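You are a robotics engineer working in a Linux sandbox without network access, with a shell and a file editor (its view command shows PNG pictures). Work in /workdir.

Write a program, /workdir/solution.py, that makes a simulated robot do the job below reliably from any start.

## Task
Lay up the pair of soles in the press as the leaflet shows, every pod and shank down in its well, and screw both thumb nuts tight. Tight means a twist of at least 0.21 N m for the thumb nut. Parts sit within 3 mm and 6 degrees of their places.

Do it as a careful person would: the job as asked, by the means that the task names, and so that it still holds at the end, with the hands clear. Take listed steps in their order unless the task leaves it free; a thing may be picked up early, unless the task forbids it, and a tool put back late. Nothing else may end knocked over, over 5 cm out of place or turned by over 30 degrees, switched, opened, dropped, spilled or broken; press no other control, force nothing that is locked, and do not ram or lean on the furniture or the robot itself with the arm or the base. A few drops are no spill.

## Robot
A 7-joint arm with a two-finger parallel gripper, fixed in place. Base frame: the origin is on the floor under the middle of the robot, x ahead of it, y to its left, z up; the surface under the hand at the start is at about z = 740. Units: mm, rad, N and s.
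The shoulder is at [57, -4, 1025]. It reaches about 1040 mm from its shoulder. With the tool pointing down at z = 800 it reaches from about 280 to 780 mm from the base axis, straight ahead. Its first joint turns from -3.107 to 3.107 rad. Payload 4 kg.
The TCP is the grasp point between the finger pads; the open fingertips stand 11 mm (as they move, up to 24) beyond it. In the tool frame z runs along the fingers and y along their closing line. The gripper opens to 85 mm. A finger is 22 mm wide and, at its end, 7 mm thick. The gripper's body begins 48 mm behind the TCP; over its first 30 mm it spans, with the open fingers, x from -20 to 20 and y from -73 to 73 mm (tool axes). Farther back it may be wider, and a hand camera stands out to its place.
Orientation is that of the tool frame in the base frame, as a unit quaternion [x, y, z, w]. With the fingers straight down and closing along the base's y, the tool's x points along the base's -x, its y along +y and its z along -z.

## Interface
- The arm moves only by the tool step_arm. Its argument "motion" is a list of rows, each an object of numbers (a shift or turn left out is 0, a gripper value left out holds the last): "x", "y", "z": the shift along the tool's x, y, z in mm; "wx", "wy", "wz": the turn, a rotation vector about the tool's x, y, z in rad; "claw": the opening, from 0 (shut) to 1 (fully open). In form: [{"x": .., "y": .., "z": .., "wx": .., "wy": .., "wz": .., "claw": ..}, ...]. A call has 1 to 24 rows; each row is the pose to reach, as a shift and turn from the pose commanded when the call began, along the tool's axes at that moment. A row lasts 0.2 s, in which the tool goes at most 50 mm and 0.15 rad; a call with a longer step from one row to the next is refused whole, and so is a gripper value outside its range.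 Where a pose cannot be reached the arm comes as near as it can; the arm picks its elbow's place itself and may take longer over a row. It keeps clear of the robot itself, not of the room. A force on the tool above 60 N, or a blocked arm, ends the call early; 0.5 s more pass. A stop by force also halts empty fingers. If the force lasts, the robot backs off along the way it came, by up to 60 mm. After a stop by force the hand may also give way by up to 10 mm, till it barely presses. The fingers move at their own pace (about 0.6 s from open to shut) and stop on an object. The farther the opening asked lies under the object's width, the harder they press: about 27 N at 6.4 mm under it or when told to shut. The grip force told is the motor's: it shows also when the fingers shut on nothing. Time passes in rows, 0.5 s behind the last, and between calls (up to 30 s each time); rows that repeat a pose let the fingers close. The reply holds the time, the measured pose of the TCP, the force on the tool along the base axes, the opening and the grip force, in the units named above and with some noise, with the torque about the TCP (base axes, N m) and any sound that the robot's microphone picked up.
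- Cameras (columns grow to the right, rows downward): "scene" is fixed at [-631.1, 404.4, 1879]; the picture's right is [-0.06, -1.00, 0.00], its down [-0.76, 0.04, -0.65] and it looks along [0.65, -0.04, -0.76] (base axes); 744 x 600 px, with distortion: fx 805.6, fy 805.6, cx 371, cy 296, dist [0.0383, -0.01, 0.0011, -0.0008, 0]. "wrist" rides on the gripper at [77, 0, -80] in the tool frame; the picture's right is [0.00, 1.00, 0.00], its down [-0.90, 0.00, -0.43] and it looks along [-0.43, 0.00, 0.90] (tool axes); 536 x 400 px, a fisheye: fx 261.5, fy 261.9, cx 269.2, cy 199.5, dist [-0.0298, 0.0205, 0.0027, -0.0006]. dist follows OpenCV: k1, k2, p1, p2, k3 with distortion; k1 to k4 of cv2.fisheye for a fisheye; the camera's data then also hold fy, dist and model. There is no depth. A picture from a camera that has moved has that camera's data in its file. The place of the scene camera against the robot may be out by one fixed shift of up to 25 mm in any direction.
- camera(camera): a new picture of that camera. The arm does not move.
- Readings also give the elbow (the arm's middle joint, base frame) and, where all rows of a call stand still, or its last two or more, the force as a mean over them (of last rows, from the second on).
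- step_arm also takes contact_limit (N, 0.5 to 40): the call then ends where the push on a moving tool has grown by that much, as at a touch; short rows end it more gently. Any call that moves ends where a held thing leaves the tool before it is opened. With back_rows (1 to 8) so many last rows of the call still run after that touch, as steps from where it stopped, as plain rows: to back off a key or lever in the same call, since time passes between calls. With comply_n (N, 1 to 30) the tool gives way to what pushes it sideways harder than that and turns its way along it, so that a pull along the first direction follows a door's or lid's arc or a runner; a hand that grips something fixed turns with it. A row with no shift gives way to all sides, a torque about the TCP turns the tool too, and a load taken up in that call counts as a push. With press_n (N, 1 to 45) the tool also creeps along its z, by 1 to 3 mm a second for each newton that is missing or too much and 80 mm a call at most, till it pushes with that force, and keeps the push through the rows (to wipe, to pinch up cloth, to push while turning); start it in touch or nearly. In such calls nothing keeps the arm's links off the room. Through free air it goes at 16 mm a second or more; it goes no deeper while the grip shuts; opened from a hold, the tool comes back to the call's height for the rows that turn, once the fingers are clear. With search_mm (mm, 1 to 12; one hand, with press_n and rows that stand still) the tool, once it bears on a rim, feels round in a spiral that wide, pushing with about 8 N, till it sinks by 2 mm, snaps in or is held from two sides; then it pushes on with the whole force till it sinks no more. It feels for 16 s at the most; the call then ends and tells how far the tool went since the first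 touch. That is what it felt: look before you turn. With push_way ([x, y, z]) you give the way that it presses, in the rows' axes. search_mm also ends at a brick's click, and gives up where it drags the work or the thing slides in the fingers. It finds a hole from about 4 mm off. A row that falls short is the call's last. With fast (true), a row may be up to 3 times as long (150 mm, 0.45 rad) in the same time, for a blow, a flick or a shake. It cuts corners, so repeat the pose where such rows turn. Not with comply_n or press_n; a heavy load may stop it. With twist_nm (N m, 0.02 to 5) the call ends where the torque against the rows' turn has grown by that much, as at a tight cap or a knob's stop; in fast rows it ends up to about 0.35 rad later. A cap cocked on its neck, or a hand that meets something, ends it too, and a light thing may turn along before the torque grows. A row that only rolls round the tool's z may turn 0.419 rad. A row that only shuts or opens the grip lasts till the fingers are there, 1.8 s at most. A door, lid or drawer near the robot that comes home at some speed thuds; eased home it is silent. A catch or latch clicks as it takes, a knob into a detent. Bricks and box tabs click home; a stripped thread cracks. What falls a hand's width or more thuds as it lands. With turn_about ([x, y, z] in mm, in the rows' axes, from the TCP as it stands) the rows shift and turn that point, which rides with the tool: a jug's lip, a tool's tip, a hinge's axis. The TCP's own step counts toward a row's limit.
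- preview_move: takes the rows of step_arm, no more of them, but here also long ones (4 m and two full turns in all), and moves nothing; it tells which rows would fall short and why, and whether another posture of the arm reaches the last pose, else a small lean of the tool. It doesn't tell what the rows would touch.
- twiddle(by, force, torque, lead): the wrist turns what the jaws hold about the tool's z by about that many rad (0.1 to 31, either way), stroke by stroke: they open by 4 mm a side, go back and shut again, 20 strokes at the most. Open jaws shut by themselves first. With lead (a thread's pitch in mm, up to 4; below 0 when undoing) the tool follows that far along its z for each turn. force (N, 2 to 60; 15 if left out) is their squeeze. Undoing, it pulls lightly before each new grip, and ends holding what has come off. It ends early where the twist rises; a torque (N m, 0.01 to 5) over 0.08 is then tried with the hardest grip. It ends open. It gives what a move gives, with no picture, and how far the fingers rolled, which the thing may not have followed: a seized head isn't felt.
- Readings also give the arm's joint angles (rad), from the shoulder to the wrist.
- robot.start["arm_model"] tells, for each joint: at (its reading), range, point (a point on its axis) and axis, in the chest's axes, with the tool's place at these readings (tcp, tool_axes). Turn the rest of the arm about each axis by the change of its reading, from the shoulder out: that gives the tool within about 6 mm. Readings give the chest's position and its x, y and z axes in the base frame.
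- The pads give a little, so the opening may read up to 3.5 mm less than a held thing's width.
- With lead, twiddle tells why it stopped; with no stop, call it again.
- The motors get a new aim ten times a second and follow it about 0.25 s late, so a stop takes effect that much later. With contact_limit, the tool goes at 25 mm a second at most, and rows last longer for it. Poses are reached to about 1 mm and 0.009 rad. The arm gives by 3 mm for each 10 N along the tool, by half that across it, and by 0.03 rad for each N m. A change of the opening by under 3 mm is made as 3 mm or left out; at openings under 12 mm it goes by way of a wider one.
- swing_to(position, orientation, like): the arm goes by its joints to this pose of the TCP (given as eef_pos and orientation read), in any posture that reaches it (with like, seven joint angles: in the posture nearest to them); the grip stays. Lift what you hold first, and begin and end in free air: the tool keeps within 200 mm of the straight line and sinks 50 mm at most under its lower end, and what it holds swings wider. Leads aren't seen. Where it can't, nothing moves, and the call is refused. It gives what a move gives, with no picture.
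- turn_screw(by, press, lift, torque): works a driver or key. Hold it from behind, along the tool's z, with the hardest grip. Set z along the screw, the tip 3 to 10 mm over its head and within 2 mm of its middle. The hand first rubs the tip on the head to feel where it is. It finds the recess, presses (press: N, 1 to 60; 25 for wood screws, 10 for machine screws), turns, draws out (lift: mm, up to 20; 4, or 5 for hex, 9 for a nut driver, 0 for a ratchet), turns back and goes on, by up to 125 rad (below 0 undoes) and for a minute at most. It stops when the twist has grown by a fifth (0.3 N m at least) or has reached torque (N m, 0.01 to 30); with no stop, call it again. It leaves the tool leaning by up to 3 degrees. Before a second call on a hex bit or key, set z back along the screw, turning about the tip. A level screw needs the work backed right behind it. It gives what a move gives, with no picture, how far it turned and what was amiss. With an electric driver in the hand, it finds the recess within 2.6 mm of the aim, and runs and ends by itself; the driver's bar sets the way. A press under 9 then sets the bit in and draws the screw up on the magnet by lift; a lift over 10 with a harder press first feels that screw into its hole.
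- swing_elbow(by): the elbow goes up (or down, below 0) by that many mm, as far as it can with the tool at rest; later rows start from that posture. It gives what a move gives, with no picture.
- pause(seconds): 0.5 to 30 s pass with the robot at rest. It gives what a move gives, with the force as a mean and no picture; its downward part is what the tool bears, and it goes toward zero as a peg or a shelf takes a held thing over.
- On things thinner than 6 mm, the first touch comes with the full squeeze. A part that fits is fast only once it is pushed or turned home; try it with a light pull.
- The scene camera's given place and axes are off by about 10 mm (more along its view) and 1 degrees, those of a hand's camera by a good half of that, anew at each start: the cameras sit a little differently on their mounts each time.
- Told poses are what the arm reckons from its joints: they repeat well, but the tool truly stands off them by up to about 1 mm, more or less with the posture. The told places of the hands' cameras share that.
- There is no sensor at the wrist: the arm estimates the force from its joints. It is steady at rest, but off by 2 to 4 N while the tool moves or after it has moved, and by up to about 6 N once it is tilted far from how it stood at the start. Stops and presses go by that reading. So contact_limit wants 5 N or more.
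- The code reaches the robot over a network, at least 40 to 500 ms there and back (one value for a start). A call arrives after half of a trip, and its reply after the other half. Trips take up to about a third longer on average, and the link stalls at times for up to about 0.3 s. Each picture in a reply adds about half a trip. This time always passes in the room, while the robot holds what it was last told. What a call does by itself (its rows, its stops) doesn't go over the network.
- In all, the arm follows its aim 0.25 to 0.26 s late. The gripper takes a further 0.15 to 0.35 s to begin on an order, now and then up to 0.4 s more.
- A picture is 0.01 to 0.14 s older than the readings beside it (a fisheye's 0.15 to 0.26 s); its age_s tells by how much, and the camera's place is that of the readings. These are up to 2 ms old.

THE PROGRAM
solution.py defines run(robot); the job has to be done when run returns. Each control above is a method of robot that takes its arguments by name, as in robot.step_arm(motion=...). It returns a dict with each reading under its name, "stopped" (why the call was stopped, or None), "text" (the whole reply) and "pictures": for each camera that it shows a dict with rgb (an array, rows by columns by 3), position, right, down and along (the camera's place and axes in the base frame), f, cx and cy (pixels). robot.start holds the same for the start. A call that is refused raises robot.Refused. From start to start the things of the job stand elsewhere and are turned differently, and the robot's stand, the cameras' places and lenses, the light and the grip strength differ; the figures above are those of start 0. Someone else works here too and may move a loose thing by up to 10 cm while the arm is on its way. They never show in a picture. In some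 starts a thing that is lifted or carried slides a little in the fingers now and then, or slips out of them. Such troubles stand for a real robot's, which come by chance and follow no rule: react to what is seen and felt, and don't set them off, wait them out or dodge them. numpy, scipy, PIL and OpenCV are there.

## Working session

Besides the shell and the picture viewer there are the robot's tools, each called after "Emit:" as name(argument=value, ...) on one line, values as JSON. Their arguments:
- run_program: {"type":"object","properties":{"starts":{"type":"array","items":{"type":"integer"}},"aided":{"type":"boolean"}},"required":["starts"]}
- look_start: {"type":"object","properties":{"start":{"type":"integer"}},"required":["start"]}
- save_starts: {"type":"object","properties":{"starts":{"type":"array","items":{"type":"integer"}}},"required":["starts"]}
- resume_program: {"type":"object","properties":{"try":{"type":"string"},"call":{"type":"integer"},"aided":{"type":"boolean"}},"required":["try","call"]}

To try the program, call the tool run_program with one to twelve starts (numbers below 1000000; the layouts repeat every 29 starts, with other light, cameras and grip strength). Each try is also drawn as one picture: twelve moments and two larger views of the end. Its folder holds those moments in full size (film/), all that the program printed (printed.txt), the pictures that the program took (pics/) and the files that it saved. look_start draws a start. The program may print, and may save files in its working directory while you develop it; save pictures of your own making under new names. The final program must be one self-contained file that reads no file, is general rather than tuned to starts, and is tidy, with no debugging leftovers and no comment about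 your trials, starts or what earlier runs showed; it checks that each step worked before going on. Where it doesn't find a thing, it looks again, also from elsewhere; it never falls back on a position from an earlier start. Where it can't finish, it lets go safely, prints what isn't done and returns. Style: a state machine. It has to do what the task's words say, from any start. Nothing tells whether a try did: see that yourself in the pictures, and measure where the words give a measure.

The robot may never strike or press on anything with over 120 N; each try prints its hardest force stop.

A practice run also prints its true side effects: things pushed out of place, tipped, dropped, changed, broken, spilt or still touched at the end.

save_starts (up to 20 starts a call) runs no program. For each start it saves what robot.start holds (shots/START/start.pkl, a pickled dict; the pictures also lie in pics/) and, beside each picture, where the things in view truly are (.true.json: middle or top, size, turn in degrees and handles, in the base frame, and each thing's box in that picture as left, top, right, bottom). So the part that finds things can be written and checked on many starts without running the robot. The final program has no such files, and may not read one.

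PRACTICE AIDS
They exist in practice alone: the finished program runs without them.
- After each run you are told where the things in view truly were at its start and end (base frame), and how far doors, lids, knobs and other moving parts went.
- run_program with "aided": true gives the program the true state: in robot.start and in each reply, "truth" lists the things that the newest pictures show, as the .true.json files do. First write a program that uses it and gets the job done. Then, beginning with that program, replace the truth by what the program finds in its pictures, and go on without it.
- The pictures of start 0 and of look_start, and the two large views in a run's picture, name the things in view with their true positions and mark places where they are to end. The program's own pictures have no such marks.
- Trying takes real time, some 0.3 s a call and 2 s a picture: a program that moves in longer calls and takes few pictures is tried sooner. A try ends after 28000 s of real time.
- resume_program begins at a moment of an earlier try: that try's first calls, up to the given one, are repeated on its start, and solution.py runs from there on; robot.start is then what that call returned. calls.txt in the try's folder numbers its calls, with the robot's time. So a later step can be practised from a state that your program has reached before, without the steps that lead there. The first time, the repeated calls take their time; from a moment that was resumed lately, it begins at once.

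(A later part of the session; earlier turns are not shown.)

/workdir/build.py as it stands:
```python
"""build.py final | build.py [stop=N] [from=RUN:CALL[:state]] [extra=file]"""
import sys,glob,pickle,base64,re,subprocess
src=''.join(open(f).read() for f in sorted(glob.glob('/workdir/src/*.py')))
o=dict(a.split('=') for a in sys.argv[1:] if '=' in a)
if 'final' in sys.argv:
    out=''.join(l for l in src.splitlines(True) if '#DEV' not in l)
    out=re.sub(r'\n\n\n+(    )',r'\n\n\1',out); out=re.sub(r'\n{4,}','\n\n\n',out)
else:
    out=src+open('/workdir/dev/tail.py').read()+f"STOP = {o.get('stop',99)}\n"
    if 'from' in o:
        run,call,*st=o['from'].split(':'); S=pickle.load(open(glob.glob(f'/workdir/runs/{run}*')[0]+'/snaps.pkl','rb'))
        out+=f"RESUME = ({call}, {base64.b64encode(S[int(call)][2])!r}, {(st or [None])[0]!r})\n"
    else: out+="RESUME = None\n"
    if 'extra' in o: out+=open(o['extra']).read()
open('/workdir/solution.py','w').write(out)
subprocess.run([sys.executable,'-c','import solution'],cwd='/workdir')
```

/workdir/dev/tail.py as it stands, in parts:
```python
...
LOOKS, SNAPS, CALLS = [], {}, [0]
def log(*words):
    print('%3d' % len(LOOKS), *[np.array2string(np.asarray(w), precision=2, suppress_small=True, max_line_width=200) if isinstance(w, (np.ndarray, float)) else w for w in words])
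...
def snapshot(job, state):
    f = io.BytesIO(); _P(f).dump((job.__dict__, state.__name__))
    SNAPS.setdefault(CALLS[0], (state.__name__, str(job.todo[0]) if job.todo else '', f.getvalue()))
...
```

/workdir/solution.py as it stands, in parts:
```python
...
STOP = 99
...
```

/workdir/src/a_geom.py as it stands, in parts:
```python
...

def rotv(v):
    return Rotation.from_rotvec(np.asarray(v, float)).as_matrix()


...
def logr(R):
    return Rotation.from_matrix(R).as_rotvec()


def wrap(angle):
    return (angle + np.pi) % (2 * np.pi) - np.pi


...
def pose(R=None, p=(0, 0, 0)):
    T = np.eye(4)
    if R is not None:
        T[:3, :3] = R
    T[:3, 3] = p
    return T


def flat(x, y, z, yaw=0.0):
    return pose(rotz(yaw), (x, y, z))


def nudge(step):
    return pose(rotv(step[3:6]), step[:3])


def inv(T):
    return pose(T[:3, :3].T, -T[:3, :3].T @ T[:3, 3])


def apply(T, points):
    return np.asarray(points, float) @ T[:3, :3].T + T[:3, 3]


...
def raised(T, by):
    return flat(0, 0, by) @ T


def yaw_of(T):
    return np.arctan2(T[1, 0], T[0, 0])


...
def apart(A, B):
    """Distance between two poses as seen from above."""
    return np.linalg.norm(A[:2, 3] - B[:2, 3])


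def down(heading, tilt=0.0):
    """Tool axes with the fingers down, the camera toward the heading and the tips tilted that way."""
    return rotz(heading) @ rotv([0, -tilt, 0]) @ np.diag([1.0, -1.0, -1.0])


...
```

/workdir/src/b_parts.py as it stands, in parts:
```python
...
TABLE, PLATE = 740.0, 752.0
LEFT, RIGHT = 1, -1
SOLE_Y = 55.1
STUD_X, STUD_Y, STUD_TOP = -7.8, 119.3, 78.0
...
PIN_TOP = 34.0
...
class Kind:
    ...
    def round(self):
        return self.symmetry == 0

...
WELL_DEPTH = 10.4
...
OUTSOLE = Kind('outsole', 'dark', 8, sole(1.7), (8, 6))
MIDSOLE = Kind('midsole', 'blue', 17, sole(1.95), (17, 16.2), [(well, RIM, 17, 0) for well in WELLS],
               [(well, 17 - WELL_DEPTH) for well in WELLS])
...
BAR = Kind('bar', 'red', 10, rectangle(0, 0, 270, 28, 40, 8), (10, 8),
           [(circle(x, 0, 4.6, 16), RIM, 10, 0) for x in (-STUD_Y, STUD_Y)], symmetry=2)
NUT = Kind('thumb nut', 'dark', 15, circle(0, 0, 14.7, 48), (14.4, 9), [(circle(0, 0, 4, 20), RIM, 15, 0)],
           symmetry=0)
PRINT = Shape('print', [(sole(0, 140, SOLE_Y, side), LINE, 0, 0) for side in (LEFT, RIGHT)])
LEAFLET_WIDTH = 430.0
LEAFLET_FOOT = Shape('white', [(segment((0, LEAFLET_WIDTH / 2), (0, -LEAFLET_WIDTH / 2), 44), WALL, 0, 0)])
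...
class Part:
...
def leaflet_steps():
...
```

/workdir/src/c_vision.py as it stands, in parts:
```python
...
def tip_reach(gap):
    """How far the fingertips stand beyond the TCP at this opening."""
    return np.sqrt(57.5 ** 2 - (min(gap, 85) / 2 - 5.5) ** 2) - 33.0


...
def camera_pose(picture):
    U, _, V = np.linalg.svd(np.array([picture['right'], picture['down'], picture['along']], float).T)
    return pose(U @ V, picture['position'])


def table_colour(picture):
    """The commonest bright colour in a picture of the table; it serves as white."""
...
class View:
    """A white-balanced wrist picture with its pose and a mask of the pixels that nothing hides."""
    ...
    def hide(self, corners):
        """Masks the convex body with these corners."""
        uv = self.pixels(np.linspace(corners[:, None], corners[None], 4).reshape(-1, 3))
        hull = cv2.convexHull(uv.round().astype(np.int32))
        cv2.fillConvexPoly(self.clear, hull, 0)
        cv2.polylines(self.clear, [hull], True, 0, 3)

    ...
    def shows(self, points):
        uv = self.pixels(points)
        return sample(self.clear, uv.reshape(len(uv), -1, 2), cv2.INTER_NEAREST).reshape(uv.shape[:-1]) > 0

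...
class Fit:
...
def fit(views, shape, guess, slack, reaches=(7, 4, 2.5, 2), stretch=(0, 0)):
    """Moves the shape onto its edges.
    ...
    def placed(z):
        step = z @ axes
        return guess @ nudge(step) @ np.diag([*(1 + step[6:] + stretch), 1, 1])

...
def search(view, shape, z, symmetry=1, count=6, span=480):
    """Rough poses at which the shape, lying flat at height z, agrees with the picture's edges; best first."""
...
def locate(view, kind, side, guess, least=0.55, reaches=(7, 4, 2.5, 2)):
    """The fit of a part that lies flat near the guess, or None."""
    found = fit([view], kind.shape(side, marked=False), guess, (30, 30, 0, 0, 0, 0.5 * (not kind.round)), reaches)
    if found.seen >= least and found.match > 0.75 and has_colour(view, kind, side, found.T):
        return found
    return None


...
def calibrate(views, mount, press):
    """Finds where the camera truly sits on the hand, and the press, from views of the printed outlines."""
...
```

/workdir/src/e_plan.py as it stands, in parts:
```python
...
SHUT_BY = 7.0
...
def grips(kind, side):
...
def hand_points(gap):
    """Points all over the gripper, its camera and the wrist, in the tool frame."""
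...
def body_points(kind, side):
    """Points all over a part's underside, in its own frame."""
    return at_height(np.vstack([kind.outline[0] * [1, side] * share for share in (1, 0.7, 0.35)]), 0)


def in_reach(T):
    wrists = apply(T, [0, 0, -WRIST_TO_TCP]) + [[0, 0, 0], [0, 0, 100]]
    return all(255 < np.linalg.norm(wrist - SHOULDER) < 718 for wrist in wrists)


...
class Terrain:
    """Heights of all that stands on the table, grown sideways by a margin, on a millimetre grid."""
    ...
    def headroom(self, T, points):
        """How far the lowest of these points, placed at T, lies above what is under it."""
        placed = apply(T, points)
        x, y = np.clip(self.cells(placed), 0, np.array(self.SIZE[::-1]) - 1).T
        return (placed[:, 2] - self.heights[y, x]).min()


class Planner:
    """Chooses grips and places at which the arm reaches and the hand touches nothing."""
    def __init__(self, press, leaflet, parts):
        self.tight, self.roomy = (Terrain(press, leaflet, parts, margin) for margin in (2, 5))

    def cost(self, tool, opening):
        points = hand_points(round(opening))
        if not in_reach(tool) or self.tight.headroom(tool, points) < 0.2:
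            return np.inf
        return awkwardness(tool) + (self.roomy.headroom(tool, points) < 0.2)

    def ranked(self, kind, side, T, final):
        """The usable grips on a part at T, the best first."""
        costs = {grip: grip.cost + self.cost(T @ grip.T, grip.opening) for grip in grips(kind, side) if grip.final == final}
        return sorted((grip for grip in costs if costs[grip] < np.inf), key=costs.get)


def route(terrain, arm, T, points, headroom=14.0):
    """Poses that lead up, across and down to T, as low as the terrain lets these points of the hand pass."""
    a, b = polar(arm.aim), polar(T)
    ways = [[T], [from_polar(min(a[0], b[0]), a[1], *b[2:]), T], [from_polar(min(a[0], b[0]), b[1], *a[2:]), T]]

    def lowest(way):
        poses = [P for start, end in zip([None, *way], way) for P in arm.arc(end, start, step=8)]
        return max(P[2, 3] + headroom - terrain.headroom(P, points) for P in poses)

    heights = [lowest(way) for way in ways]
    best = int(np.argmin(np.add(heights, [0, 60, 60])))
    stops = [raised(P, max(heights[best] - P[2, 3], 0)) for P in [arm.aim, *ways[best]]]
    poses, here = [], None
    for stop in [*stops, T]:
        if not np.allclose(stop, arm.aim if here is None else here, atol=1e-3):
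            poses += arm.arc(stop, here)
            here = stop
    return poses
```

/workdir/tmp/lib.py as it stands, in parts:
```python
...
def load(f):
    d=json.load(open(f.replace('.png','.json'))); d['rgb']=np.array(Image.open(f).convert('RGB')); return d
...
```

Emit:
resume_program(try="011_start0", call=103)

```text
start 0: the program ran to its end; ended at 241 s after 34 calls; force stops 0; side effects: none; picture: runs/012_start0/film.png
truly, at the start (base frame, mm): left outsole middle [288.0, 581.0, 744.0], turned -45.0 degrees; left midsole middle [662.0, 228.0, 748.0], turned -45.0 degrees; left press board middle [141.0, 810.0, 752.0], turned -40.0 degrees; yellow heel pod middle [34.0, 524.0, 745.0], turned -134.0 degrees; red ball pod middle [132.0, 456.0, 745.0], turned 34.0 degrees; green small pod middle [-90.0, 656.0, 745.0], turned 18.0 degrees; green small pod middle [7.0, 583.0, 745.0], turned -65.0 degrees; white arch shank middle [41.0, 631.0, 745.0], turned -162.0 degrees; right outsole middle [599.0, 312.0, 744.0], turned -47.0 degrees; right midsole middle [241.0, 705.0, 748.0], turned -60.0 degrees; right press board middle [776.0, 159.0, 752.0], turned -35.0 degrees; yellow heel pod middle [425.0, 153.0, 745.0], turned 95.0 degrees; red ball pod middle [579.0, 36.0, 745.0], turned -38.0 degrees; green small pod middle [489.0, 132.0, 745.0], turned 27.0 degrees; green small pod middle [508.0, 87.0, 745.0], turned -53.0 degrees; white arch shank middle [729.0, -28.0, 745.0], turned -9.0 degrees
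truly, at the end (base frame, mm): left outsole middle [392.0, 462.0, 756.0], turned -45.0 degrees; left midsole middle [392.0, 462.0, 768.0], turned -45.0 degrees; left press board middle [141.0, 810.0, 752.0], turned -40.0 degrees; yellow heel pod middle [34.0, 524.0, 745.0], turned -134.0 degrees; red ball pod middle [132.0, 456.0, 745.0], turned 34.0 degrees; green small pod middle [-90.0, 656.0, 745.0], turned 18.0 degrees; green small pod middle [7.0, 583.0, 745.0], turned -65.0 degrees; white arch shank middle [41.0, 631.0, 745.0], turned -162.0 degrees; right outsole middle [470.0, 384.0, 756.0], turned -45.0 degrees; right midsole middle [469.0, 384.0, 768.0], turned -45.0 degrees; right press board middle [776.0, 159.0, 752.0], turned -35.0 degrees; yellow heel pod middle [425.0, 153.0, 745.0], turned 95.0 degrees; red ball pod middle [579.0, 36.0, 745.0], turned -38.0 degrees; green small pod middle [489.0, 132.0, 745.0], turned 27.0 degrees; green small pod middle [508.0, 87.0, 745.0], turned -53.0 degrees; white arch shank middle [380.0, 457.0, 772.0], turned -45.0 degrees
n2      [-0.13 -0.21  0.2 ] [-3.7 -1.5  2.2] [ 0.417  0.962 -1.035  1.311  0.822  1.311  0.901]
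dn0      [-0.35 -0.42  0.  ] [-3.7 -1.5  2.2] [ 0.417  0.963 -1.033  1.314  0.824  1.306  0.899]
up       [-0.49 -0.56 -0.4 ] [ 0.8 -1.8  2.2] [ 0.407  0.951 -1.068  1.288  0.819  1.351  0.909]
dn14     [-0.13 -0.21 -0.3 ] [ 4.5 -0.3  2.2] [ 0.407  0.958 -1.065  1.293  0.82   1.34   0.909]
dn10     [-0.35 -0.7  -0.6 ] [ 4.5 -0.3  2.2] [ 0.405  0.963 -1.059  1.3    0.824  1.332  0.906]
dn6      [-0.49 -0.56 -0.2 ] [ 4.5 -0.3  2.2] [ 0.407  0.967 -1.058  1.306  0.826  1.325  0.902]
dn2      [ 0.01 -0.49  0.  ] [ 4.5 -0.3  2.2] [ 0.407  0.97  -1.052  1.309  0.829  1.316  0.901]
dn0      [-0.06 -0.56 -0.1 ] [ 4.5 -0.3  2.2] [ 0.407  0.974 -1.051  1.311  0.831  1.312  0.899]
up       [-0.35 -0.28 -0.1 ] [ 5.2 -2.2  2.2] [ 0.407  0.948 -1.061  1.286  0.81   1.349  0.916]
slow     [-0.7  -0.91 -0.9 ] [ 4.5 -0.3  2.2] [ 0.408  0.97  -1.044  1.314  0.826  1.307  0.902]
x+.3     [-0.72 -0.77 -0.2 ] [ 4.5 -0.3  2.2] [ 0.408  0.969 -1.044  1.314  0.826  1.307  0.902]
x+.3     [-0.45 -0.21 -0.3 ] [ 4.5 -0.3  2.2] [ 0.41   0.97  -1.044  1.311  0.826  1.309  0.904]
x+.3     [-0.82 -0.7   0.  ] [ 4.5 -0.3  2.2] [ 0.408  0.97  -1.044  1.311  0.826  1.309  0.904]
x+.3     [ 0.43 -0.84 -0.2 ] [ 4.5 -0.3  2.2] [ 0.412  0.972 -1.042  1.304  0.826  1.311  0.908]
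x+.3     [-0.01 -0.84 -0.3 ] [ 4.5 -0.3  2.2] [ 0.41   0.972 -1.042  1.306  0.826  1.311  0.906]
y+.3     [ 0.06 -1.07 -0.2 ] [ 4.5 -0.3  2.2] [ 0.41   0.972 -1.042  1.306  0.826  1.311  0.906]
y+.3     [-0.79 -0.52 -0.2 ] [ 4.5 -0.3  2.2] [ 0.412  0.97  -1.042  1.307  0.824  1.309  0.904]
y+.3     [-0.72 -0.89 -0.1 ] [ 4.5 -0.3  2.2] [ 0.412  0.97  -1.042  1.307  0.824  1.309  0.904]
y+.3     [ 0.06 -0.55 -0.1 ] [ 4.5 -0.3  2.2] [ 0.414  0.972 -1.042  1.304  0.824  1.311  0.904]
y+.3     [-0.08 -0.85 -0.3 ] [ 4.5 -0.3  2.2] [ 0.414  0.972 -1.042  1.304  0.824  1.311  0.904]
rz+2     [-0.08 -0.85 -0.3 ] [ 4.5 -0.3  4.2] [ 0.414  0.972 -1.042  1.304  0.824  1.311  0.904]
rz+2     [-0.08 -0.85 -0.3 ] [ 4.5 -0.3  6.2] [ 0.414  0.972 -1.042  1.304  0.824  1.311  0.904]
rz+2     [-0.08 -0.85 -0.3 ] [ 4.5 -0.3  8.2] [ 0.414  0.972 -1.042  1.304  0.824  1.311  0.904]
rz+2     [-0.08 -0.85 -0.3 ] [ 4.5 -0.3 10.2] [ 0.414  0.972 -1.042  1.304  0.824  1.311  0.904]
rz+2     [-0.08 -0.85 -0.3 ] [ 4.5 -0.3  3.3] [ 0.415  0.97  -1.04   1.304  0.822  1.309  0.897]
[-0.18007627  0.56195595 -0.31806087] [-0.40792936 -1.44932329  0.19931894]
```

```bash
cd /workdir && head -22 runs/012_start0/printed.txt | cut -c1-600; cd tmp; python - <<'E'
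from lib import *
L=pickle.load(open('../runs/011_start0/looks.pkl','rb'))
for g,T in L[10:30]:
    print(T[:3,3].round(2),np.degrees(Rotation.from_matrix(T[:3,:3]).as_euler('xyz')).round(2),np.degrees(logr(T[:3,:3])).round(2))
E
```

```text
clock: 203.1
eef_pos: [409.1, 433.4, 881.6]
orientation: [0.383, 0.924, 0.001, 0.002]
contact_force: [1.5, -0.3, -2.4]
mean force: [1.59, -0.34, -2.41]
torque: [-0.07, 0.02, -0.1]
finger_gap: 24.8
gripper_force: 0.0
joint angles: [0.414, 0.967, -1.04, 1.314, 0.831, 1.309, 0.895]
elbow: [378.0, 129.9, 1268.2]
joints allow a turn about the tool's z of: [5.236, -2.269]
chest position: [0.1, 0.0, 1024.8]
chest axes: [[1.0, 0.0, 0.0], [0.0, 1.0, 0.0], [0.0, 0.0, 1.0]]
hold     [-0.27 -0.77 -0.4 ] [-2.9 -3.4  2.2] [ 0.414  0.967 -1.04   1.314  0.831  1.309  0.895]
hold     [-0.27 -0.77 -0.4 ] [-2.9 -3.4  2.2] [ 0.414  0.967 -1.04   1.314  0.831  1.309  0.895]
up       [-0.49 -0.56  0.2 ] [-2.9 -3.4  2.2] [ 0.414  0.942 -1.052  1.288  0.808  1.347  0.913]
dn14     [-0.21 -0.42 -0.4 ] [-3.7 -1.5 -0.4] [ 0.415  0.949 -1.045  1.297  0.813  1.335  0.909]
dn10     [-0.28 -0.63 -0.1 ] [-3.7 -1.5 -0.4] [ 0.415  0.953 -1.042  1.3    0.815  1.326  0.906]
dn6      [ 0.01 -0.49 -0.6 ] [-3.7 -1.5 -0.4] [ 0.417  0.958 -1.038  1.307  0.82   1.316  0.902]
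dn2      [-0.13 -0.21  0.2 ] [-3.7 -1.5  2.2] [ 0.417  0.962 -1.035  1.311  0.822  1.311  0.901]
dn0      [-0.35 -0.42  0.  ] [-3.7 -1.5  2.2] [ 0.417  0.963 -1.033  1.314  0.824  1.306  0.899]
up       [-0.49 -0.56 -0.4 ] [ 0.8 -1.8  2.2] [ 0.407  0.951 -1.068  1.288  0.819  1.351  0.909]
[  22.11  493.51 1041.02] [179.87 -19.9   44.82] [-157.48  -64.91  -27.69]
[ 150.52  620.71 1040.62] [179.86 -19.9   44.8 ] [-157.5   -64.88  -27.71]
[254.12 552.47 862.99] [179.77 -10.38  45.02] [-162.25  -67.21  -14.87]
[267.33 564.47 793.09] [179.78 -10.38  45.05] [-162.22  -67.24  -14.87]
[267.69 565.2  765.49] [-179.88  -10.47   45.05] [-161.89  -67.15  -14.76]
[371.98 445.7  825.86] [179.8  -10.22  46.55] [-161.27  -69.34  -14.53]
[372.31 444.65 846.39] [-179.9   -10.66   46.48] [-160.86  -69.1   -14.94]
[571.93 275.92 862.85] [179.83 -10.32  43.48] [-163.23  -65.07  -14.84]
[585.07 288.72 791.64] [179.85 -10.33  43.  ] [-163.51  -64.39  -14.87]
[585.68 288.33 765.39] [179.87 -10.38  42.97] [-163.49  -64.33  -14.92]
[455.77 361.   825.68] [179.96 -10.11  43.89] [-162.95  -65.65  -14.44]
[456.01 361.23 845.85] [179.83 -10.23  43.87] [-163.01  -65.62  -14.69]
[627.84 199.33 864.98] [179.84 -10.2   44.5 ] [-162.62  -66.5   -14.61]
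[641.38 212.43 794.41] [179.84 -10.17  44.47] [-162.64  -66.46  -14.57]
[641.23 212.65 766.52] [179.9  -10.16  44.49] [-162.59  -66.49  -14.51]
[371.84 446.06 827.02] [179.91  -9.88  47.6 ] [-160.62  -70.83  -13.95]
[372.21 445.79 855.  ] [179.73 -10.18  47.68] [-160.58  -70.91  -14.47]
[208.31 676.42 863.43] [179.74 -10.34  29.61] [-171.06  -45.17  -15.58]
[223.19 684.31 793.25] [179.74 -10.33  29.6 ] [-171.07  -45.17  -15.56]
[223.17 684.86 765.3 ] [179.83 -10.36  29.59] [-170.98  -45.14  -15.57]
```

```bash
cd /workdir/tmp; python - <<'E'
from lib import *
for s in range(0,29,3):
    d=pickle.load(open(f'../shots/{s}/start.pkl','rb')); T=pose(Rotation.from_quat(d['orientation']).as_matrix(),d['eef_pos'])
    M=inv(T)@camera_pose(d['pictures']['wrist']); D=M@inv(MT); print(s,M[:3,3],D[:3,3],logr(D[:3,:3])*1e3,d['pictures']['wrist']['position'],d['eef_pos'],d['orientation'])
E
```

```text
0 [ 76.44   -0.6   -80.153] [-0.533 -0.697 -0.127] [ 1.413  0.334 -0.205] [ 388.5   65.8 1166.1] [465.1, 66.4, 1086.1] [0.0, 1.0, 0.0, 0.001]
3 [ 76.8   0.3 -79.7] [-0.172  0.486  0.326] [-1.613  0.346 -0.737] [ 424.2 -209.9 1101.9] [501.0, -210.2, 1022.2] [0.0, 1.0, 0.0, 0.0]
6 [ 77.7  -0.3 -80.3] [ 0.699 -0.242 -0.301] [-0.476 -0.011 -0.257] [ 262.  -310.5 1174. ] [339.7, -310.2, 1093.7] [0.0, 1.0, 0.0, 0.0]
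9 [ 76.8  -0.6 -79.6] [-0.297 -0.343  0.306] [-1.014 -1.219 -2.281] [ 143.3  403.1 1134.9] [220.1, 403.7, 1055.3] [0.0, 1.0, 0.0, 0.0]
12 [ 76.8  -0.6 -79.9] [-0.247 -0.556  0.054] [-0.447 -0.592 -0.112] [ 359.8  322.9 1129. ] [436.6, 323.5, 1049.1] [0.0, 1.0, 0.0, 0.0]
15 [ 76.601  -0.247 -80.2  ] [-0.386 -0.437 -0.187] [2.2   0.172 0.184] [ 122.   413.9 1141.2] [198.6, 414.3, 1061.0] [-0.001, 1.0, 0.0, 0.0]
18 [ 77.2  -0.6 -79.9] [ 0.199 -0.435  0.099] [-0.815 -0.011 -1.291] [ 169.7  408.4 1099.6] [246.9, 409.0, 1019.7] [0.0, 1.0, 0.0, 0.0]
21 [ 77.1   0.6 -79.9] [0.117 0.415 0.116] [-0.562  0.212  2.981] [ 319.1  165.6 1185.8] [396.2, 165.0, 1105.9] [0.0, 1.0, 0.0, 0.0]
24 [ 76.2     0.207 -79.6  ] [-0.757  0.259  0.441] [ 1.315  0.527 -2.043] [ 441.5  163.3 1166.5] [517.7, 163.1, 1086.9] [0.001, 1.0, 0.001, 0.0]
27 [ 76.54   -0.4   -80.153] [-0.362 -0.536 -0.059] [0.228 1.228 1.53 ] [ 361.9  103.7 1161.2] [438.6, 104.1, 1081.2] [0.0, 1.0, 0.0, 0.001]
```

```bash
cd /workdir && python - <<'E'
s=open('src/a_geom.py').read()
a=s.index('def down(')
s=s[:a]+'''def down(heading, tilt=0.0, lean=0.0):
    """Tool axes with the fingers down, the camera toward the heading and the tips tilted that way."""
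    return Rotation.from_euler('ZYX', (heading, -tilt, lean)).as_matrix() @ FLIP


'''
s=s.replace('''def rotv(v):''','''FLIP = np.diag([1.0, -1.0, -1.0])


def rotv(v):''')
s=s.replace('''def inv(T):''','''def step_of(T):
    return np.r_[T[:3, 3], logr(T[:3, :3])]


def inv(T):''')
open('src/a_geom.py','w').write(s)
s=open('src/e_plan.py').read()
a=s.index('def route(')
s=s[:a]+'''    def staging(self, part, grip, held, table):
        """A free place on the table to set a part down at, where a final grip suits it; None if there is none."""
        kind, side = part.kind, part.side
        body = body_points(kind, side)
        spots = [flat(x, y, TABLE, yaw_of(part.T) + turn)
                 for x, y in table.spots for turn in np.radians(np.arange(-120, 121, 20))]
        spots.sort(key=lambda T: apart(T, part.T) + 100 * abs(wrap(yaw_of(T) - yaw_of(part.T))))
        for spot in spots:
            tool = spot @ inv(held)
            if (in_reach(tool) and table.holds(apply(spot, body[:len(body) // 3:6]))
                    and self.wide.headroom(spot, body) > -0.5 and self.cost(tool, grip.opening) < 1.0
                    and any(self.cost(spot @ final.T, final.opening, spare=15) < 0.6
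                            for final in grips(kind, side) if final.final)):
                return spot
        return None


class Table:
    """The part of the table's top that is known for sure: the hull of all that was seen lying on it."""

    def __init__(self, points):
        self.hull = cv2.convexHull(points[:, :2].astype(np.float32))
        grid = np.mgrid[-700:800:25, -700:800:25].reshape(2, -1).T
        self.spots = [xy for xy in grid if 330 < np.linalg.norm(xy - BASE_AXIS) < 760 and self.holds([xy])]

    def holds(self, points):
        return all(cv2.pointPolygonTest(self.hull, (float(p[0]), float(p[1])), False) >= 0 for p in points)


def route(terrain, start, end, points, headroom=14.0):
    """Polar stops that lead up, across and down, as low as the terrain lets these points of the hand pass."""
    inner = min(start[0], end[0])
    ways = [[start, end], [start, np.r_[inner, start[1], end[2:]], end], [start, np.r_[inner, end[1], start[2:]], end]]

    def lowest(way):
        return max(T[2, 3] + headroom - terrain.headroom(T, points) for T in sweep(way, step=8))

    heights = [lowest(way) for way in ways]
    best = int(np.argmin(np.add(heights, [0, 60, 60])))
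    return [start, *(np.r_[stop[:2], max(stop[2], heights[best]), stop[3:]] for stop in ways[best]), end]


'''
s=s.rstrip('\n')+'\n\n\n'
s=s.replace("key=costs.get)\n\n\n    def staging","key=costs.get)\n\n    def staging")
s=s.replace("self.tight, self.roomy = (Terrain(press, leaflet, parts, margin) for margin in (2, 5))","self.tight, self.roomy, self.wide = (Terrain(press, leaflet, parts, margin) for margin in (2, 5, 14))")
s=s.replace("def cost(self, tool, opening):","def cost(self, tool, opening, spare=0):").replace("if not in_reach(tool) or self.tight","if not in_reach(tool, spare) or self.tight")
s=s.replace("def in_reach(T):","def in_reach(T, spare=0):").replace("all(255 < np.linalg.norm(wrist - SHOULDER) < 718 for","all(255 + spare < np.linalg.norm(wrist - SHOULDER) < 718 - spare for")
open('src/e_plan.py','w').write(s)
E
cat > src/d_arm.py <<'E'
# ---------------------------------------------------------------- the arm

BASE_AXIS = np.array([60.0, 0.0])
SHOULDER = np.array([60.0, 0.0, 1025.0])
WRIST_TO_TCP = 309.5
STROKE = 85.0
POSE_NOISE = np.diag([0.45] * 3 + [0.003] * 3) ** 2


class Setback(Exception):
    """A move did not work out; the text tells what was seen or felt."""


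def polar(T):
    """A tool pose as radius and azimuth round the base axis, height, roll against the azimuth, tilt and lean."""
    x, y = T[:2, 3] - BASE_AXIS
    azimuth = np.arctan2(y, x)
    heading, pitch, lean = Rotation.from_matrix(T[:3, :3] @ FLIP).as_euler('ZYX')
    return np.array([np.hypot(x, y), azimuth, T[2, 3], wrap(heading - azimuth), -pitch, lean])


def from_polar(radius, azimuth, z, roll, tilt, lean=0.0):
    x, y = BASE_AXIS + radius * np.array([np.cos(azimuth), np.sin(azimuth)])
    return pose(down(azimuth + roll, tilt, lean), (x, y, z))


def eased(count):
    """Shares of a way that start and end gently and never step by more than 1 / count."""
    n = int(np.ceil(count)) + 3
    speeds = np.minimum(np.minimum(np.arange(1, n + 1), np.arange(n, 0, -1)), 2.5)
    return np.cumsum(speeds) / speeds.sum()


def sweep(stops, step=38.0):
    """Poses along the arcs between polar stops."""
    poses = []
    for a, b in zip(stops, stops[1:]):
        way = b - a
        length = np.linalg.norm([way[0], way[1] * max(a[0], b[0]), way[2]])
        count = max(length, 300 * np.linalg.norm([way[1] + way[3], way[4], way[5]])) / step
        poses += [from_polar(*(a + way * share)) for share in (eased(count) if count > 1e-3 else [])]
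    return poses + [from_polar(*stops[-1])]


class Arm:
    """Drives the robot by poses in the base frame and keeps its latest readings.

    Rows count from the commanded pose, which is not told: a Kalman filter estimates it as the aim.
    """

    def __init__(self, robot):
        self.robot = robot
        self.settle(robot.start)

    def read(self, reply):
        self.T = pose(Rotation.from_quat(reply['orientation']).as_matrix(), reply['eef_pos'])
        self.gap = reply['finger_gap']
        self.joints = np.array(reply['joint angles'])
        self.force = np.array(reply['contact_force'])
        self.stopped = reply.get('stopped')
        self.text = reply['text']
        if self.stopped and 'as was asked' not in self.stopped:  #DEV
            log('   stopped:', self.stopped[:250], 'force', self.force, 'z %.1f' % self.T[2, 3])  #DEV

    def settle(self, reply):
        """Takes the measured pose as the aim, after a call that left the commanded one unknown."""
        self.read(reply)
        self.aim, self.doubt = self.T.copy(), 2 * POSE_NOISE

    def move_aim(self, T):
        back = inv(T) @ self.aim
        R = back[:3, :3]
        carry = np.block([[R, np.cross(back[:3, 3], R, axis=0)], [np.zeros((3, 3)), R]])
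        self.aim, self.doubt = T.copy(), carry @ self.doubt @ carry.T + 0.01 * POSE_NOISE

    def send(self, poses, gap=None, **options):
        """One call of step_arm; True if the tool got to the last pose."""
        rows = [dict(zip(('x', 'y', 'z', 'wx', 'wy', 'wz'), step_of(inv(self.aim) @ T).tolist())) for T in poses]
        if gap is not None:
            rows[0]['claw'] = float(np.clip(gap / STROKE, 0, 1))
        reply = self.robot.step_arm(motion=rows, **options)
        self.read(reply)
        miss = step_of(inv(poses[-1]) @ self.T)
        if self.stopped and 'as was asked' in self.stopped:
            way = poses[-1][:3, 3] - self.aim[:3, 3]
            share = (self.T[:3, 3] - self.aim[:3, 3]) @ way / (way @ way)
            self.move_aim(self.aim @ nudge(share * step_of(inv(self.aim) @ poses[-1])))
            self.doubt += 0.3 * POSE_NOISE
            return False
        if self.stopped or np.linalg.norm(miss[:3]) > 7 or np.linalg.norm(miss[3:]) > 0.04:
            log('   off by', miss, self.text[-300:] if not self.stopped else '')  #DEV
            self.settle(reply)
            return False
        self.move_aim(poses[-1])
        self.miss = miss  #DEV
        return True

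    def refine_aim(self):
        """Draws the aim toward the measured pose; for use in free air."""
        gain = self.doubt @ np.linalg.inv(self.doubt + POSE_NOISE)
        self.aim = self.aim @ nudge(gain @ step_of(inv(self.aim) @ self.T))
        self.doubt = self.doubt - gain @ self.doubt

    def follow(self, poses, gap=None):
        """Runs through the poses in free air."""
        for first in range(0, len(poses), 24):
            if not self.send(poses[first:first + 24], None if first else gap):
                raise Setback(self.stopped or 'the arm fell short')
        self.refine_aim()

    def straight(self, T, step):
        shift, turn = T[:3, 3] - self.aim[:3, 3], logr(self.aim[:3, :3].T @ T[:3, :3])
        shares = eased(max(np.linalg.norm(shift) / step, np.linalg.norm(turn) / 0.12))
        return [pose(self.aim[:3, :3] @ rotv(turn * share), self.aim[:3, 3] + shift * share) for share in shares]

    def line(self, T, gap=None):
        self.follow(self.straight(T, 35) + [T], gap)

    def feel(self, T, limit=7.0, step=4.0):
        """Moves slowly toward T and stops at a touch; True if there was one."""
        step = max(step, np.linalg.norm(T[:3, 3] - self.aim[:3, 3]) / 20)
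        return not self.send(self.straight(T, step), contact_limit=limit)

    def ends(self, T):
        """The aim and T in polar form, with rolls between which the wrist's range lets it turn."""
        start, end = polar(self.aim), polar(T)
        start[3] = self.joints[6] + wrap(start[3] - self.joints[6])
        if abs(end[3] - start[3]) > np.pi and abs(end[3]) > np.pi - 0.1:
            end[3] -= 2 * np.pi * np.sign(end[3])
        return start, end

    def grip(self, gap):
        self.send([self.aim], gap)


E
cat > src/f_job.py <<'E'
# ---------------------------------------------------------------- the job

class Job:
    """The state machine: each state is a method that returns the next one."""

    def __init__(self, robot):
        self.robot = robot
        self.arm = Arm(robot)
        self.told_mount = inv(self.arm.T) @ camera_pose(robot.start['pictures']['wrist'])
        self.mount = self.told_mount
        self.white = np.ones(3)
        self.press = self.leaflet = self.table = None
        self.todo = leaflet_steps()
        self.loose, self.placed = [], []
        self.part = self.grip = self.held = self.stretch = self.goal = None

    def work(self, state=None):
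        state = state or self.find_press
        while state:
            snapshot(self, state)  #DEV
            state = state()

    # seeing

    def look(self, balance=False):
        picture = self.robot.camera(camera='wrist')['pictures']['wrist']
        if balance:
            self.white = table_colour(picture)
        view = View(picture, camera_pose(picture) @ inv(self.told_mount), self.mount, self.arm.gap, self.white)
        LOOKS.append((self.arm.gap, view.tool))  #DEV
        return view

    def off_limits(self, T):
        x, y, _ = apply(inv(self.leaflet), T[:3, 3])
        return (x > 0 and abs(y) < LEAFLET_WIDTH / 2 + 0.3 * x) or polar(T)[0] > 1050

    def wanted(self):
        return [(step.kind, step.side if step.kind.sided else LEFT) for step in self.todo]

    def note(self, view, span=480):
        """Brings the list of loose parts up to date with a view."""
        wanted = self.wanted()
        for kind, side in dict.fromkeys(wanted):
            known = [part for part in self.loose if (part.kind, part.side) == (kind, side)]
            fits = [found for found in spot(view, kind, side, span) if not self.off_limits(found.T)]
            for part in known:
                distance = np.linalg.norm(part.T[:3, 3] - view.T[:3, 3])
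                same = next((found for found in fits if apart(found.T, part.T) < 0.5 * kind.size + 4), None)
                if same:
                    fits.remove(same)
                    if distance < part.range + 60 or apart(same.T, part.T) > 6:
                        part.T, part.range = same.T, distance
                    part.missed = False
                elif distance < 330 and view.shows(apply(part.T, 1.2 * body_points(kind, side))).all():
                    log('   missed', kind.name, self.show(part.T))  #DEV
                    part.missed = True
            for found in fits:
                known.append(Part(kind, side, found.T, np.linalg.norm(found.T[:3, 3] - view.T[:3, 3])))
                self.loose.append(known[-1])
                if self.table:  #DEV
                    log('   new', kind.name, self.show(found.T), found.match)  #DEV
            surplus = len(known) - wanted.count((kind, side))
            for part in [part for part in known if part.missed][:max(surplus, 0)]:
                self.loose.remove(part)

    def show(self, T):  #DEV
        T = inv(self.press) @ T  #DEV
        return np.r_[T[:3, 3], np.degrees(Rotation.from_matrix(T[:3, :3]).as_euler('xyz'))].round(1)  #DEV

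    def missing(self):
        wanted, seen = self.wanted(), [(part.kind, part.side) for part in self.loose]
        return [entry for entry in wanted if seen.count(entry) < wanted.count(entry)]

    # moving

    def planner(self, without=None):
        return Planner(self.press, self.leaflet, [part for part in self.loose + self.placed if part is not without])

    def fly(self, T, gap=None):
        stops = self.arm.ends(T)
        if self.leaflet is not None:
            points = np.vstack([hand_points(round(opening)) for opening in (self.arm.gap, gap or self.arm.gap)])
            if self.held is not None:
                points = np.vstack([points, apply(self.held, body_points(self.part.kind, self.part.side))])
            stops = route(Terrain(self.press, self.leaflet, self.loose + self.placed, 14), *stops, points)
        self.arm.follow(sweep(stops), gap)

    def overhead(self, x, y, z=1040, tilt=0.35):
        radius, *rest = polar(self.press @ pose(down(0, tilt), (x, y, z - PLATE)))
        return from_polar(np.clip(radius, 330, 650), *rest)

    # states

    def find_press(self):
        for azimuth in np.radians([22, 50, -5, 80, -35]):
            self.fly(from_polar(500, azimuth, 1050, 0, 0.35))
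            view = self.look(balance=True)
            for guess in search(view, PRINT, PLATE, count=3):
                found = fit([view], PRINT, guess, (20, 20, 15, 0.03, 0.03, 0.1))
                if found.match > 0.78 and found.seen > 0.7:
                    self.press = flat(*found.T[:2, 3], PLATE, yaw_of(found.T))
                    return self.gauge

    def gauge(self):
        views, offsets = [], [np.zeros(6)]
        for x, y, z, heading, tilt in ((0, 40, 140, np.pi / 2, 0.1), (-25, 60, 115, 0, 0.2), (-70, 0, 170, 0, 0.3),
                                       (-25, -60, 115, 0, 0.2), (0, -40, 140, -np.pi / 2, 0.1)):
            self.fly(self.press @ pose(down(heading, tilt), (x, y, z)))
            views.append(self.look())
            offsets.append(step_of(inv(self.arm.T) @ views[-1].tool))
        mount, self.press, miss = calibrate(views, self.mount, self.press)
        self.mount, self.told_mount = (nudge(np.mean(offsets, axis=0)) @ T for T in (mount, self.told_mount))
        log('press', self.press[:3, 3], np.degrees(yaw_of(self.press)), 'miss', miss, 'told', self.told_mount[:3, 3])  #DEV
        return self.find_leaflet

    def find_leaflet(self):
        for y in (0, -120, 120):
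            self.fly(self.overhead(-40, y))
            view = self.look()
            for guess in search(view, LEAFLET_FOOT, TABLE, count=40):
                local = inv(self.press) @ guess
                if 128 < local[0, 3] < 280 and abs(local[1, 3]) < 300 and abs(yaw_of(local)) < 0.45:
                    self.leaflet = guess
                    log('leaflet', self.show(guess))  #DEV
                    np.savez('calib.npz', mount=self.mount, told=self.told_mount, press=self.press, white=self.white, leaflet=guess)  #DEV
                    self.note(view)
                    return self.survey

    def survey(self):
        for stations in ([(-60, -340), (-240, -340), (-250, 0), (-240, 340), (-60, 340)],
                         [(-170, 500), (-200, 170), (-200, -170), (-170, -500)]):
            for x, y in stations:
                self.fly(self.overhead(x, y), STROKE)
                self.note(self.look())
            if not self.missing():
                break
        self.table = Table(np.vstack([apply(part.T, body_points(part.kind, part.side)) for part in self.loose]))
        log('missing', [(kind.name, side) for kind, side in self.missing()], len(self.loose))  #DEV
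        return self.seek

    def seek(self):
        if not self.todo:
            return self.finish
        step = self.todo[0]
        parts = [part for part in self.loose if (part.kind, part.side) == self.wanted()[0]]
        self.part = part = min(parts, key=lambda part: apart(part.T, self.press @ step.place) + 2000 * part.missed)
        log('==', str(step), self.show(part.T), 'r', polar(part.T)[0])  #DEV
        for _ in range(3):
            self.grip = self.choose_grip()
            before = part.T
            self.fly(part.T @ self.grip.T @ flat(0, 0, -100), self.grip.opening)
            self.note(self.look(), 300)
            if part.missed:
                raise Setback('not there')
            if apart(before, part.T) < 15:
                return self.pick

    def choose_grip(self):
        part, planner = self.part, self.planner()
        for grip in planner.ranked(part.kind, part.side, part.T, final=True):
            return grip
        others = self.planner(without=part)
        for grip in planner.ranked(part.kind, part.side, part.T, final=False)[:6]:
            if others.staging(part, grip, inv(grip.T), self.table) is not None:
                log('   stage with', polar(part.T @ grip.T)[3:], grip.width)  #DEV
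                return grip
        raise Setback('no grip')

    def pick(self):
        part, grip = self.part, self.grip
        self.arm.line(raised(part.T @ grip.T, 28))
        found = locate(self.look(), part.kind, part.side, part.T)
        part.T = found.T
        tool = part.T @ grip.T
        if self.arm.feel(tool, 8, step=9):
            log('   touched', self.arm.T[2, 3] - tool[2, 3])  #DEV
        self.arm.grip(grip.width - SHUT_BY)
        view = self.look()
        before = part.T
        if part.kind.round:
            part.T = flat(*part.T[:3, 3], yaw_of(tool))
        found = fit([view], part.kind.shape(part.side), part.T, (5, 5, 0, 0, 0, 0.1 * (not part.kind.round), 0.02, 0.05), (12, 7, 4, 2.5, 2))
        log('   shut', self.arm.gap, 'moved', step_of(inv(part.T) @ found.T)[[0, 1, 5]] * [1, 1, 57.3], found.seen, found.match, found.stretch * 100, 'J', self.arm.joints[[5, 6]])  #DEV
        self.stretch = found.stretch
        self.held = inv(view.tool) @ found.T
        self.loose.remove(part)
        return self.carry if grip.final else self.set_down

    def set_down(self):
        part = self.part
        spot = self.planner().staging(part, self.grip, self.held, self.table)
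        log('   set down at', self.show(spot))  #DEV
        self.fly(raised(spot, 25) @ inv(self.held))
        self.gauge_hold(self.look())
        self.arm.feel(raised(spot, -1.5) @ inv(self.held))
        part.T, part.range = spot, np.inf
        self.loose.append(part)
        self.let_go()
        return self.seek

    def let_go(self):
        self.arm.grip(self.arm.gap + 8)
        self.held = None

    def gauge_hold(self, view):
        part = self.part
        found = fit([view], part.kind.shape(part.side), view.tool @ self.held, (3, 1, 0.4, 0.005, 0.03, 0.02 * (not part.kind.round)), stretch=self.stretch)
        held = inv(view.tool) @ found.T
        change = step_of(inv(self.held) @ held)
        log('   in hand', change[:3], np.degrees(change[3:]), found.seen, found.match)  #DEV
        self.held = held

    def midsole(self):
        return next(part for part in self.placed if part.kind is MIDSOLE and part.side == self.todo[0].side)

    def place(self):
        """Where the part of the current step is to end."""
        step = self.todo[0]
        if step.kind in INSERTS:
            return self.midsole().T @ inv(flat(0, step.side * SOLE_Y, OUTSOLE.height)) @ step.place
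        return self.press @ step.place

    def entry(self):
        """How far above its place the part first meets what guides it."""
        step = self.todo[0]
        return WELL_DEPTH if step.kind in INSERTS else (PIN_TOP if step.kind.sided else STUD_TOP) - step.place[2, 3]

    def carry(self):
        kind, planner = self.part.kind, self.planner()
        turns = np.arange(0, 2 * np.pi, 2 * np.pi / (kind.symmetry or 24))
        rise = WELL_DEPTH - 2 if kind in INSERTS else 1
        costs = [planner.cost(raised(self.place() @ flat(0, 0, 0, turn), rise) @ inv(self.held), self.grip.width + 7) for turn in turns]
        self.turn = flat(0, 0, 0, turns[int(np.argmin(costs))])
        log('   goal cost', min(costs), np.degrees(turns[int(np.argmin(costs))]))  #DEV
        self.fly(raised(self.place() @ self.turn, self.entry() + 14) @ inv(self.held))
        return self.align

    def align(self):
        part = self.part
        view = self.look()
        self.gauge_hold(view)
        if part.kind in INSERTS:
            view.hide(apply(view.tool @ self.held, [(x, y, z) for x, y in part.kind.outline[0] for z in (0, 10)]))
            base = self.midsole()
            found = fit([view], MIDSOLE.shape(base.side), base.T, (2, 2, 0, 0, 0, 0.02), (4, 2.5, 2))
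            log('   midsole', self.show(base.T)[[0, 1, 5]], self.show(found.T)[[0, 1, 5]], found.seen, found.match)  #DEV
            base.T = found.T
        self.goal = self.place() @ self.turn
        self.arm.line(raised(self.goal, self.entry() + 4) @ inv(self.held))
        return self.seat

    def seat(self):
        self.arm.feel(raised(self.goal, -2) @ inv(self.held))
        left = (self.arm.T @ self.held)[2, 3] - self.goal[2, 3]
        log('   seat', left, step_of(inv(self.goal) @ self.arm.T @ self.held) * [1, 1, 1, 57.3, 57.3, 57.3], self.arm.force)  #DEV
        if self.part.kind in (BAR, NUT):  #DEV
            snapshot(self, self.check)  #DEV
            return None  #DEV
        self.let_go()
        return self.tamp if self.part.kind in INSERTS else self.check

    def tamp(self):
        top = raised(self.goal, WELL_DEPTH + tip_reach(0)) @ pose(down(0))
        self.arm.line(raised(top, 14))
        self.arm.grip(0)
        self.arm.feel(raised(top, -3), step=3)
        log('   tamp', self.arm.T[2, 3] - top[2, 3])  #DEV
        return self.check

    def check(self):
        part = self.part
        self.arm.line(raised(self.arm.aim, 60), 45 if part.kind in INSERTS else None)
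        shape = part.kind.shape(part.side)
        if part.kind in INSERTS:
            shape.drop[:] = 0
        found = fit([self.look()], shape, self.goal, (3, 3, 0, 0, 0, 0.03 * (not part.kind.round)))
        log('   lies', step_of(inv(self.goal) @ found.T)[[0, 1, 5]] * [1, 1, 57.3], found.seen, found.match)  #DEV
        part.T = found.T if part.kind.sided else self.goal
        self.placed.append(part)
        self.todo.pop(0)
        if len(self.placed) >= STOP:  #DEV
            return None  #DEV
        return self.seek

    def finish(self):
        return None


def run(robot):
    Job(robot).work()
E
sed -i 's/^LEAFLET_WIDTH = 430.0/INSERTS = (SHANK, HEEL_POD, BALL_POD, SMALL_POD)\nLEAFLET_WIDTH = 430.0/' src/b_parts.py; python build.py
```

```text
(no output)
```

Emit:
run_program(starts=[0])

```text
start 0: the program crashed; ended at 74 s after 33 calls; force stops 0; side effects: none; picture: runs/013_start0/film.png
truly, at the start (base frame, mm): left outsole middle [288.0, 581.0, 744.0], turned -45.0 degrees; left midsole middle [662.0, 228.0, 748.0], turned -45.0 degrees; left press board middle [141.0, 810.0, 752.0], turned -40.0 degrees; yellow heel pod middle [34.0, 524.0, 745.0], turned -134.0 degrees; red ball pod middle [132.0, 456.0, 745.0], turned 34.0 degrees; green small pod middle [-90.0, 656.0, 745.0], turned 18.0 degrees; green small pod middle [7.0, 583.0, 745.0], turned -65.0 degrees; white arch shank middle [41.0, 631.0, 745.0], turned -162.0 degrees; right outsole middle [599.0, 312.0, 744.0], turned -47.0 degrees; right midsole middle [241.0, 705.0, 748.0], turned -60.0 degrees; right press board middle [776.0, 159.0, 752.0], turned -35.0 degrees; yellow heel pod middle [425.0, 153.0, 745.0], turned 95.0 degrees; red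 ball pod middle [579.0, 36.0, 745.0], turned -38.0 degrees; green small pod middle [489.0, 132.0, 745.0], turned 27.0 degrees; green small pod middle [508.0, 87.0, 745.0], turned -53.0 degrees; white arch shank middle [729.0, -28.0, 745.0], turned -9.0 degrees
truly, at the end (base frame, mm): left outsole middle [372.0, 489.0, 783.0], turned -14.0 degrees; left midsole middle [662.0, 228.0, 748.0], turned -45.0 degrees; left press board middle [141.0, 810.0, 752.0], turned -40.0 degrees; yellow heel pod middle [34.0, 524.0, 745.0], turned -134.0 degrees; red ball pod middle [132.0, 456.0, 745.0], turned 34.0 degrees; green small pod middle [-90.0, 656.0, 745.0], turned 18.0 degrees; green small pod middle [7.0, 583.0, 745.0], turned -65.0 degrees; white arch shank middle [41.0, 631.0, 745.0], turned -162.0 degrees; right outsole middle [599.0, 312.0, 744.0], turned -47.0 degrees; right midsole middle [241.0, 705.0, 748.0], turned -60.0 degrees; right press board middle [776.0, 159.0, 752.0], turned -35.0 degrees; yellow heel pod middle [425.0, 153.0, 745.0], turned 95.0 degrees; red ball pod middle [579.0, 36.0, 745.0], turned -38.0 degrees; green small pod middle [489.0, 132.0, 745.0], turned 27.0 degrees; green small pod middle [508.0, 87.0, 745.0], turned -53.0 degrees; white arch shank middle [729.0, -28.0, 745.0], turned -9.0 degrees
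  6 press [431.33 422.72 752.  ] 44.87 miss 0.13 told [ 76.69   0.09 -79.99]
  7 leaflet [ 183.2 -107.   -12.     0.     0.     1.4]
 12 missing [] 19
 12 == outsole (left) [  9.7 212.5 -12.    0.    0.    0.3] r 623.44
 15    shut 53.1 moved [ 0.18 -0.47 -0.31] 0.61 0.97 [-0.68 -3.74] J [ 0.79 -1.03]
 15    goal cost 0.05 0.
 15    stopped: stopped in row 15: the held thing left the tool; the commanded pose is now the measured one force [-0.2 -0.4 -3.2] z 865.1
 15    off by [  6.98  -0.02 -40.29   0.     0.     0.  ] 
 15    stopped: stopped in row 15: the held thing left the tool; the commanded pose is now the measured one force [-0.2 -0.4 -3.2] z 865.1
Traceback (most recent call last):
  File "solution.py", line 1220, in run
    return Job(robot).work()
           ~~~~~~~~~~~~~~~^^
  File "solution.py", line 922, in work
    state = state()
  File "solution.py", line 1136, in carry
    self.fly(raised(self.place() @ self.turn, self.entry() + 14) @ inv(self.held))
    ~~~~~~~~^^^^^^^^^^^^^^^^^^^^^^^^^^^^^^^^^^^^^^^^^^^^^^^^^^^^^^^^^^^^^^^^^^^^^^
  File "solution.py", line 987, in fly
    self.arm.follow(sweep(stops), gap)
    ~~~~~~~~~~~~~~~^^^^^^^^^^^^^^^^^^^
  File "solution.py", line 694, in follow
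    raise Setback(self.stopped or 'the arm fell short')
<run_path>.Setback: stopped in row 15: the held thing left the tool; the commanded pose is now the measured one
```

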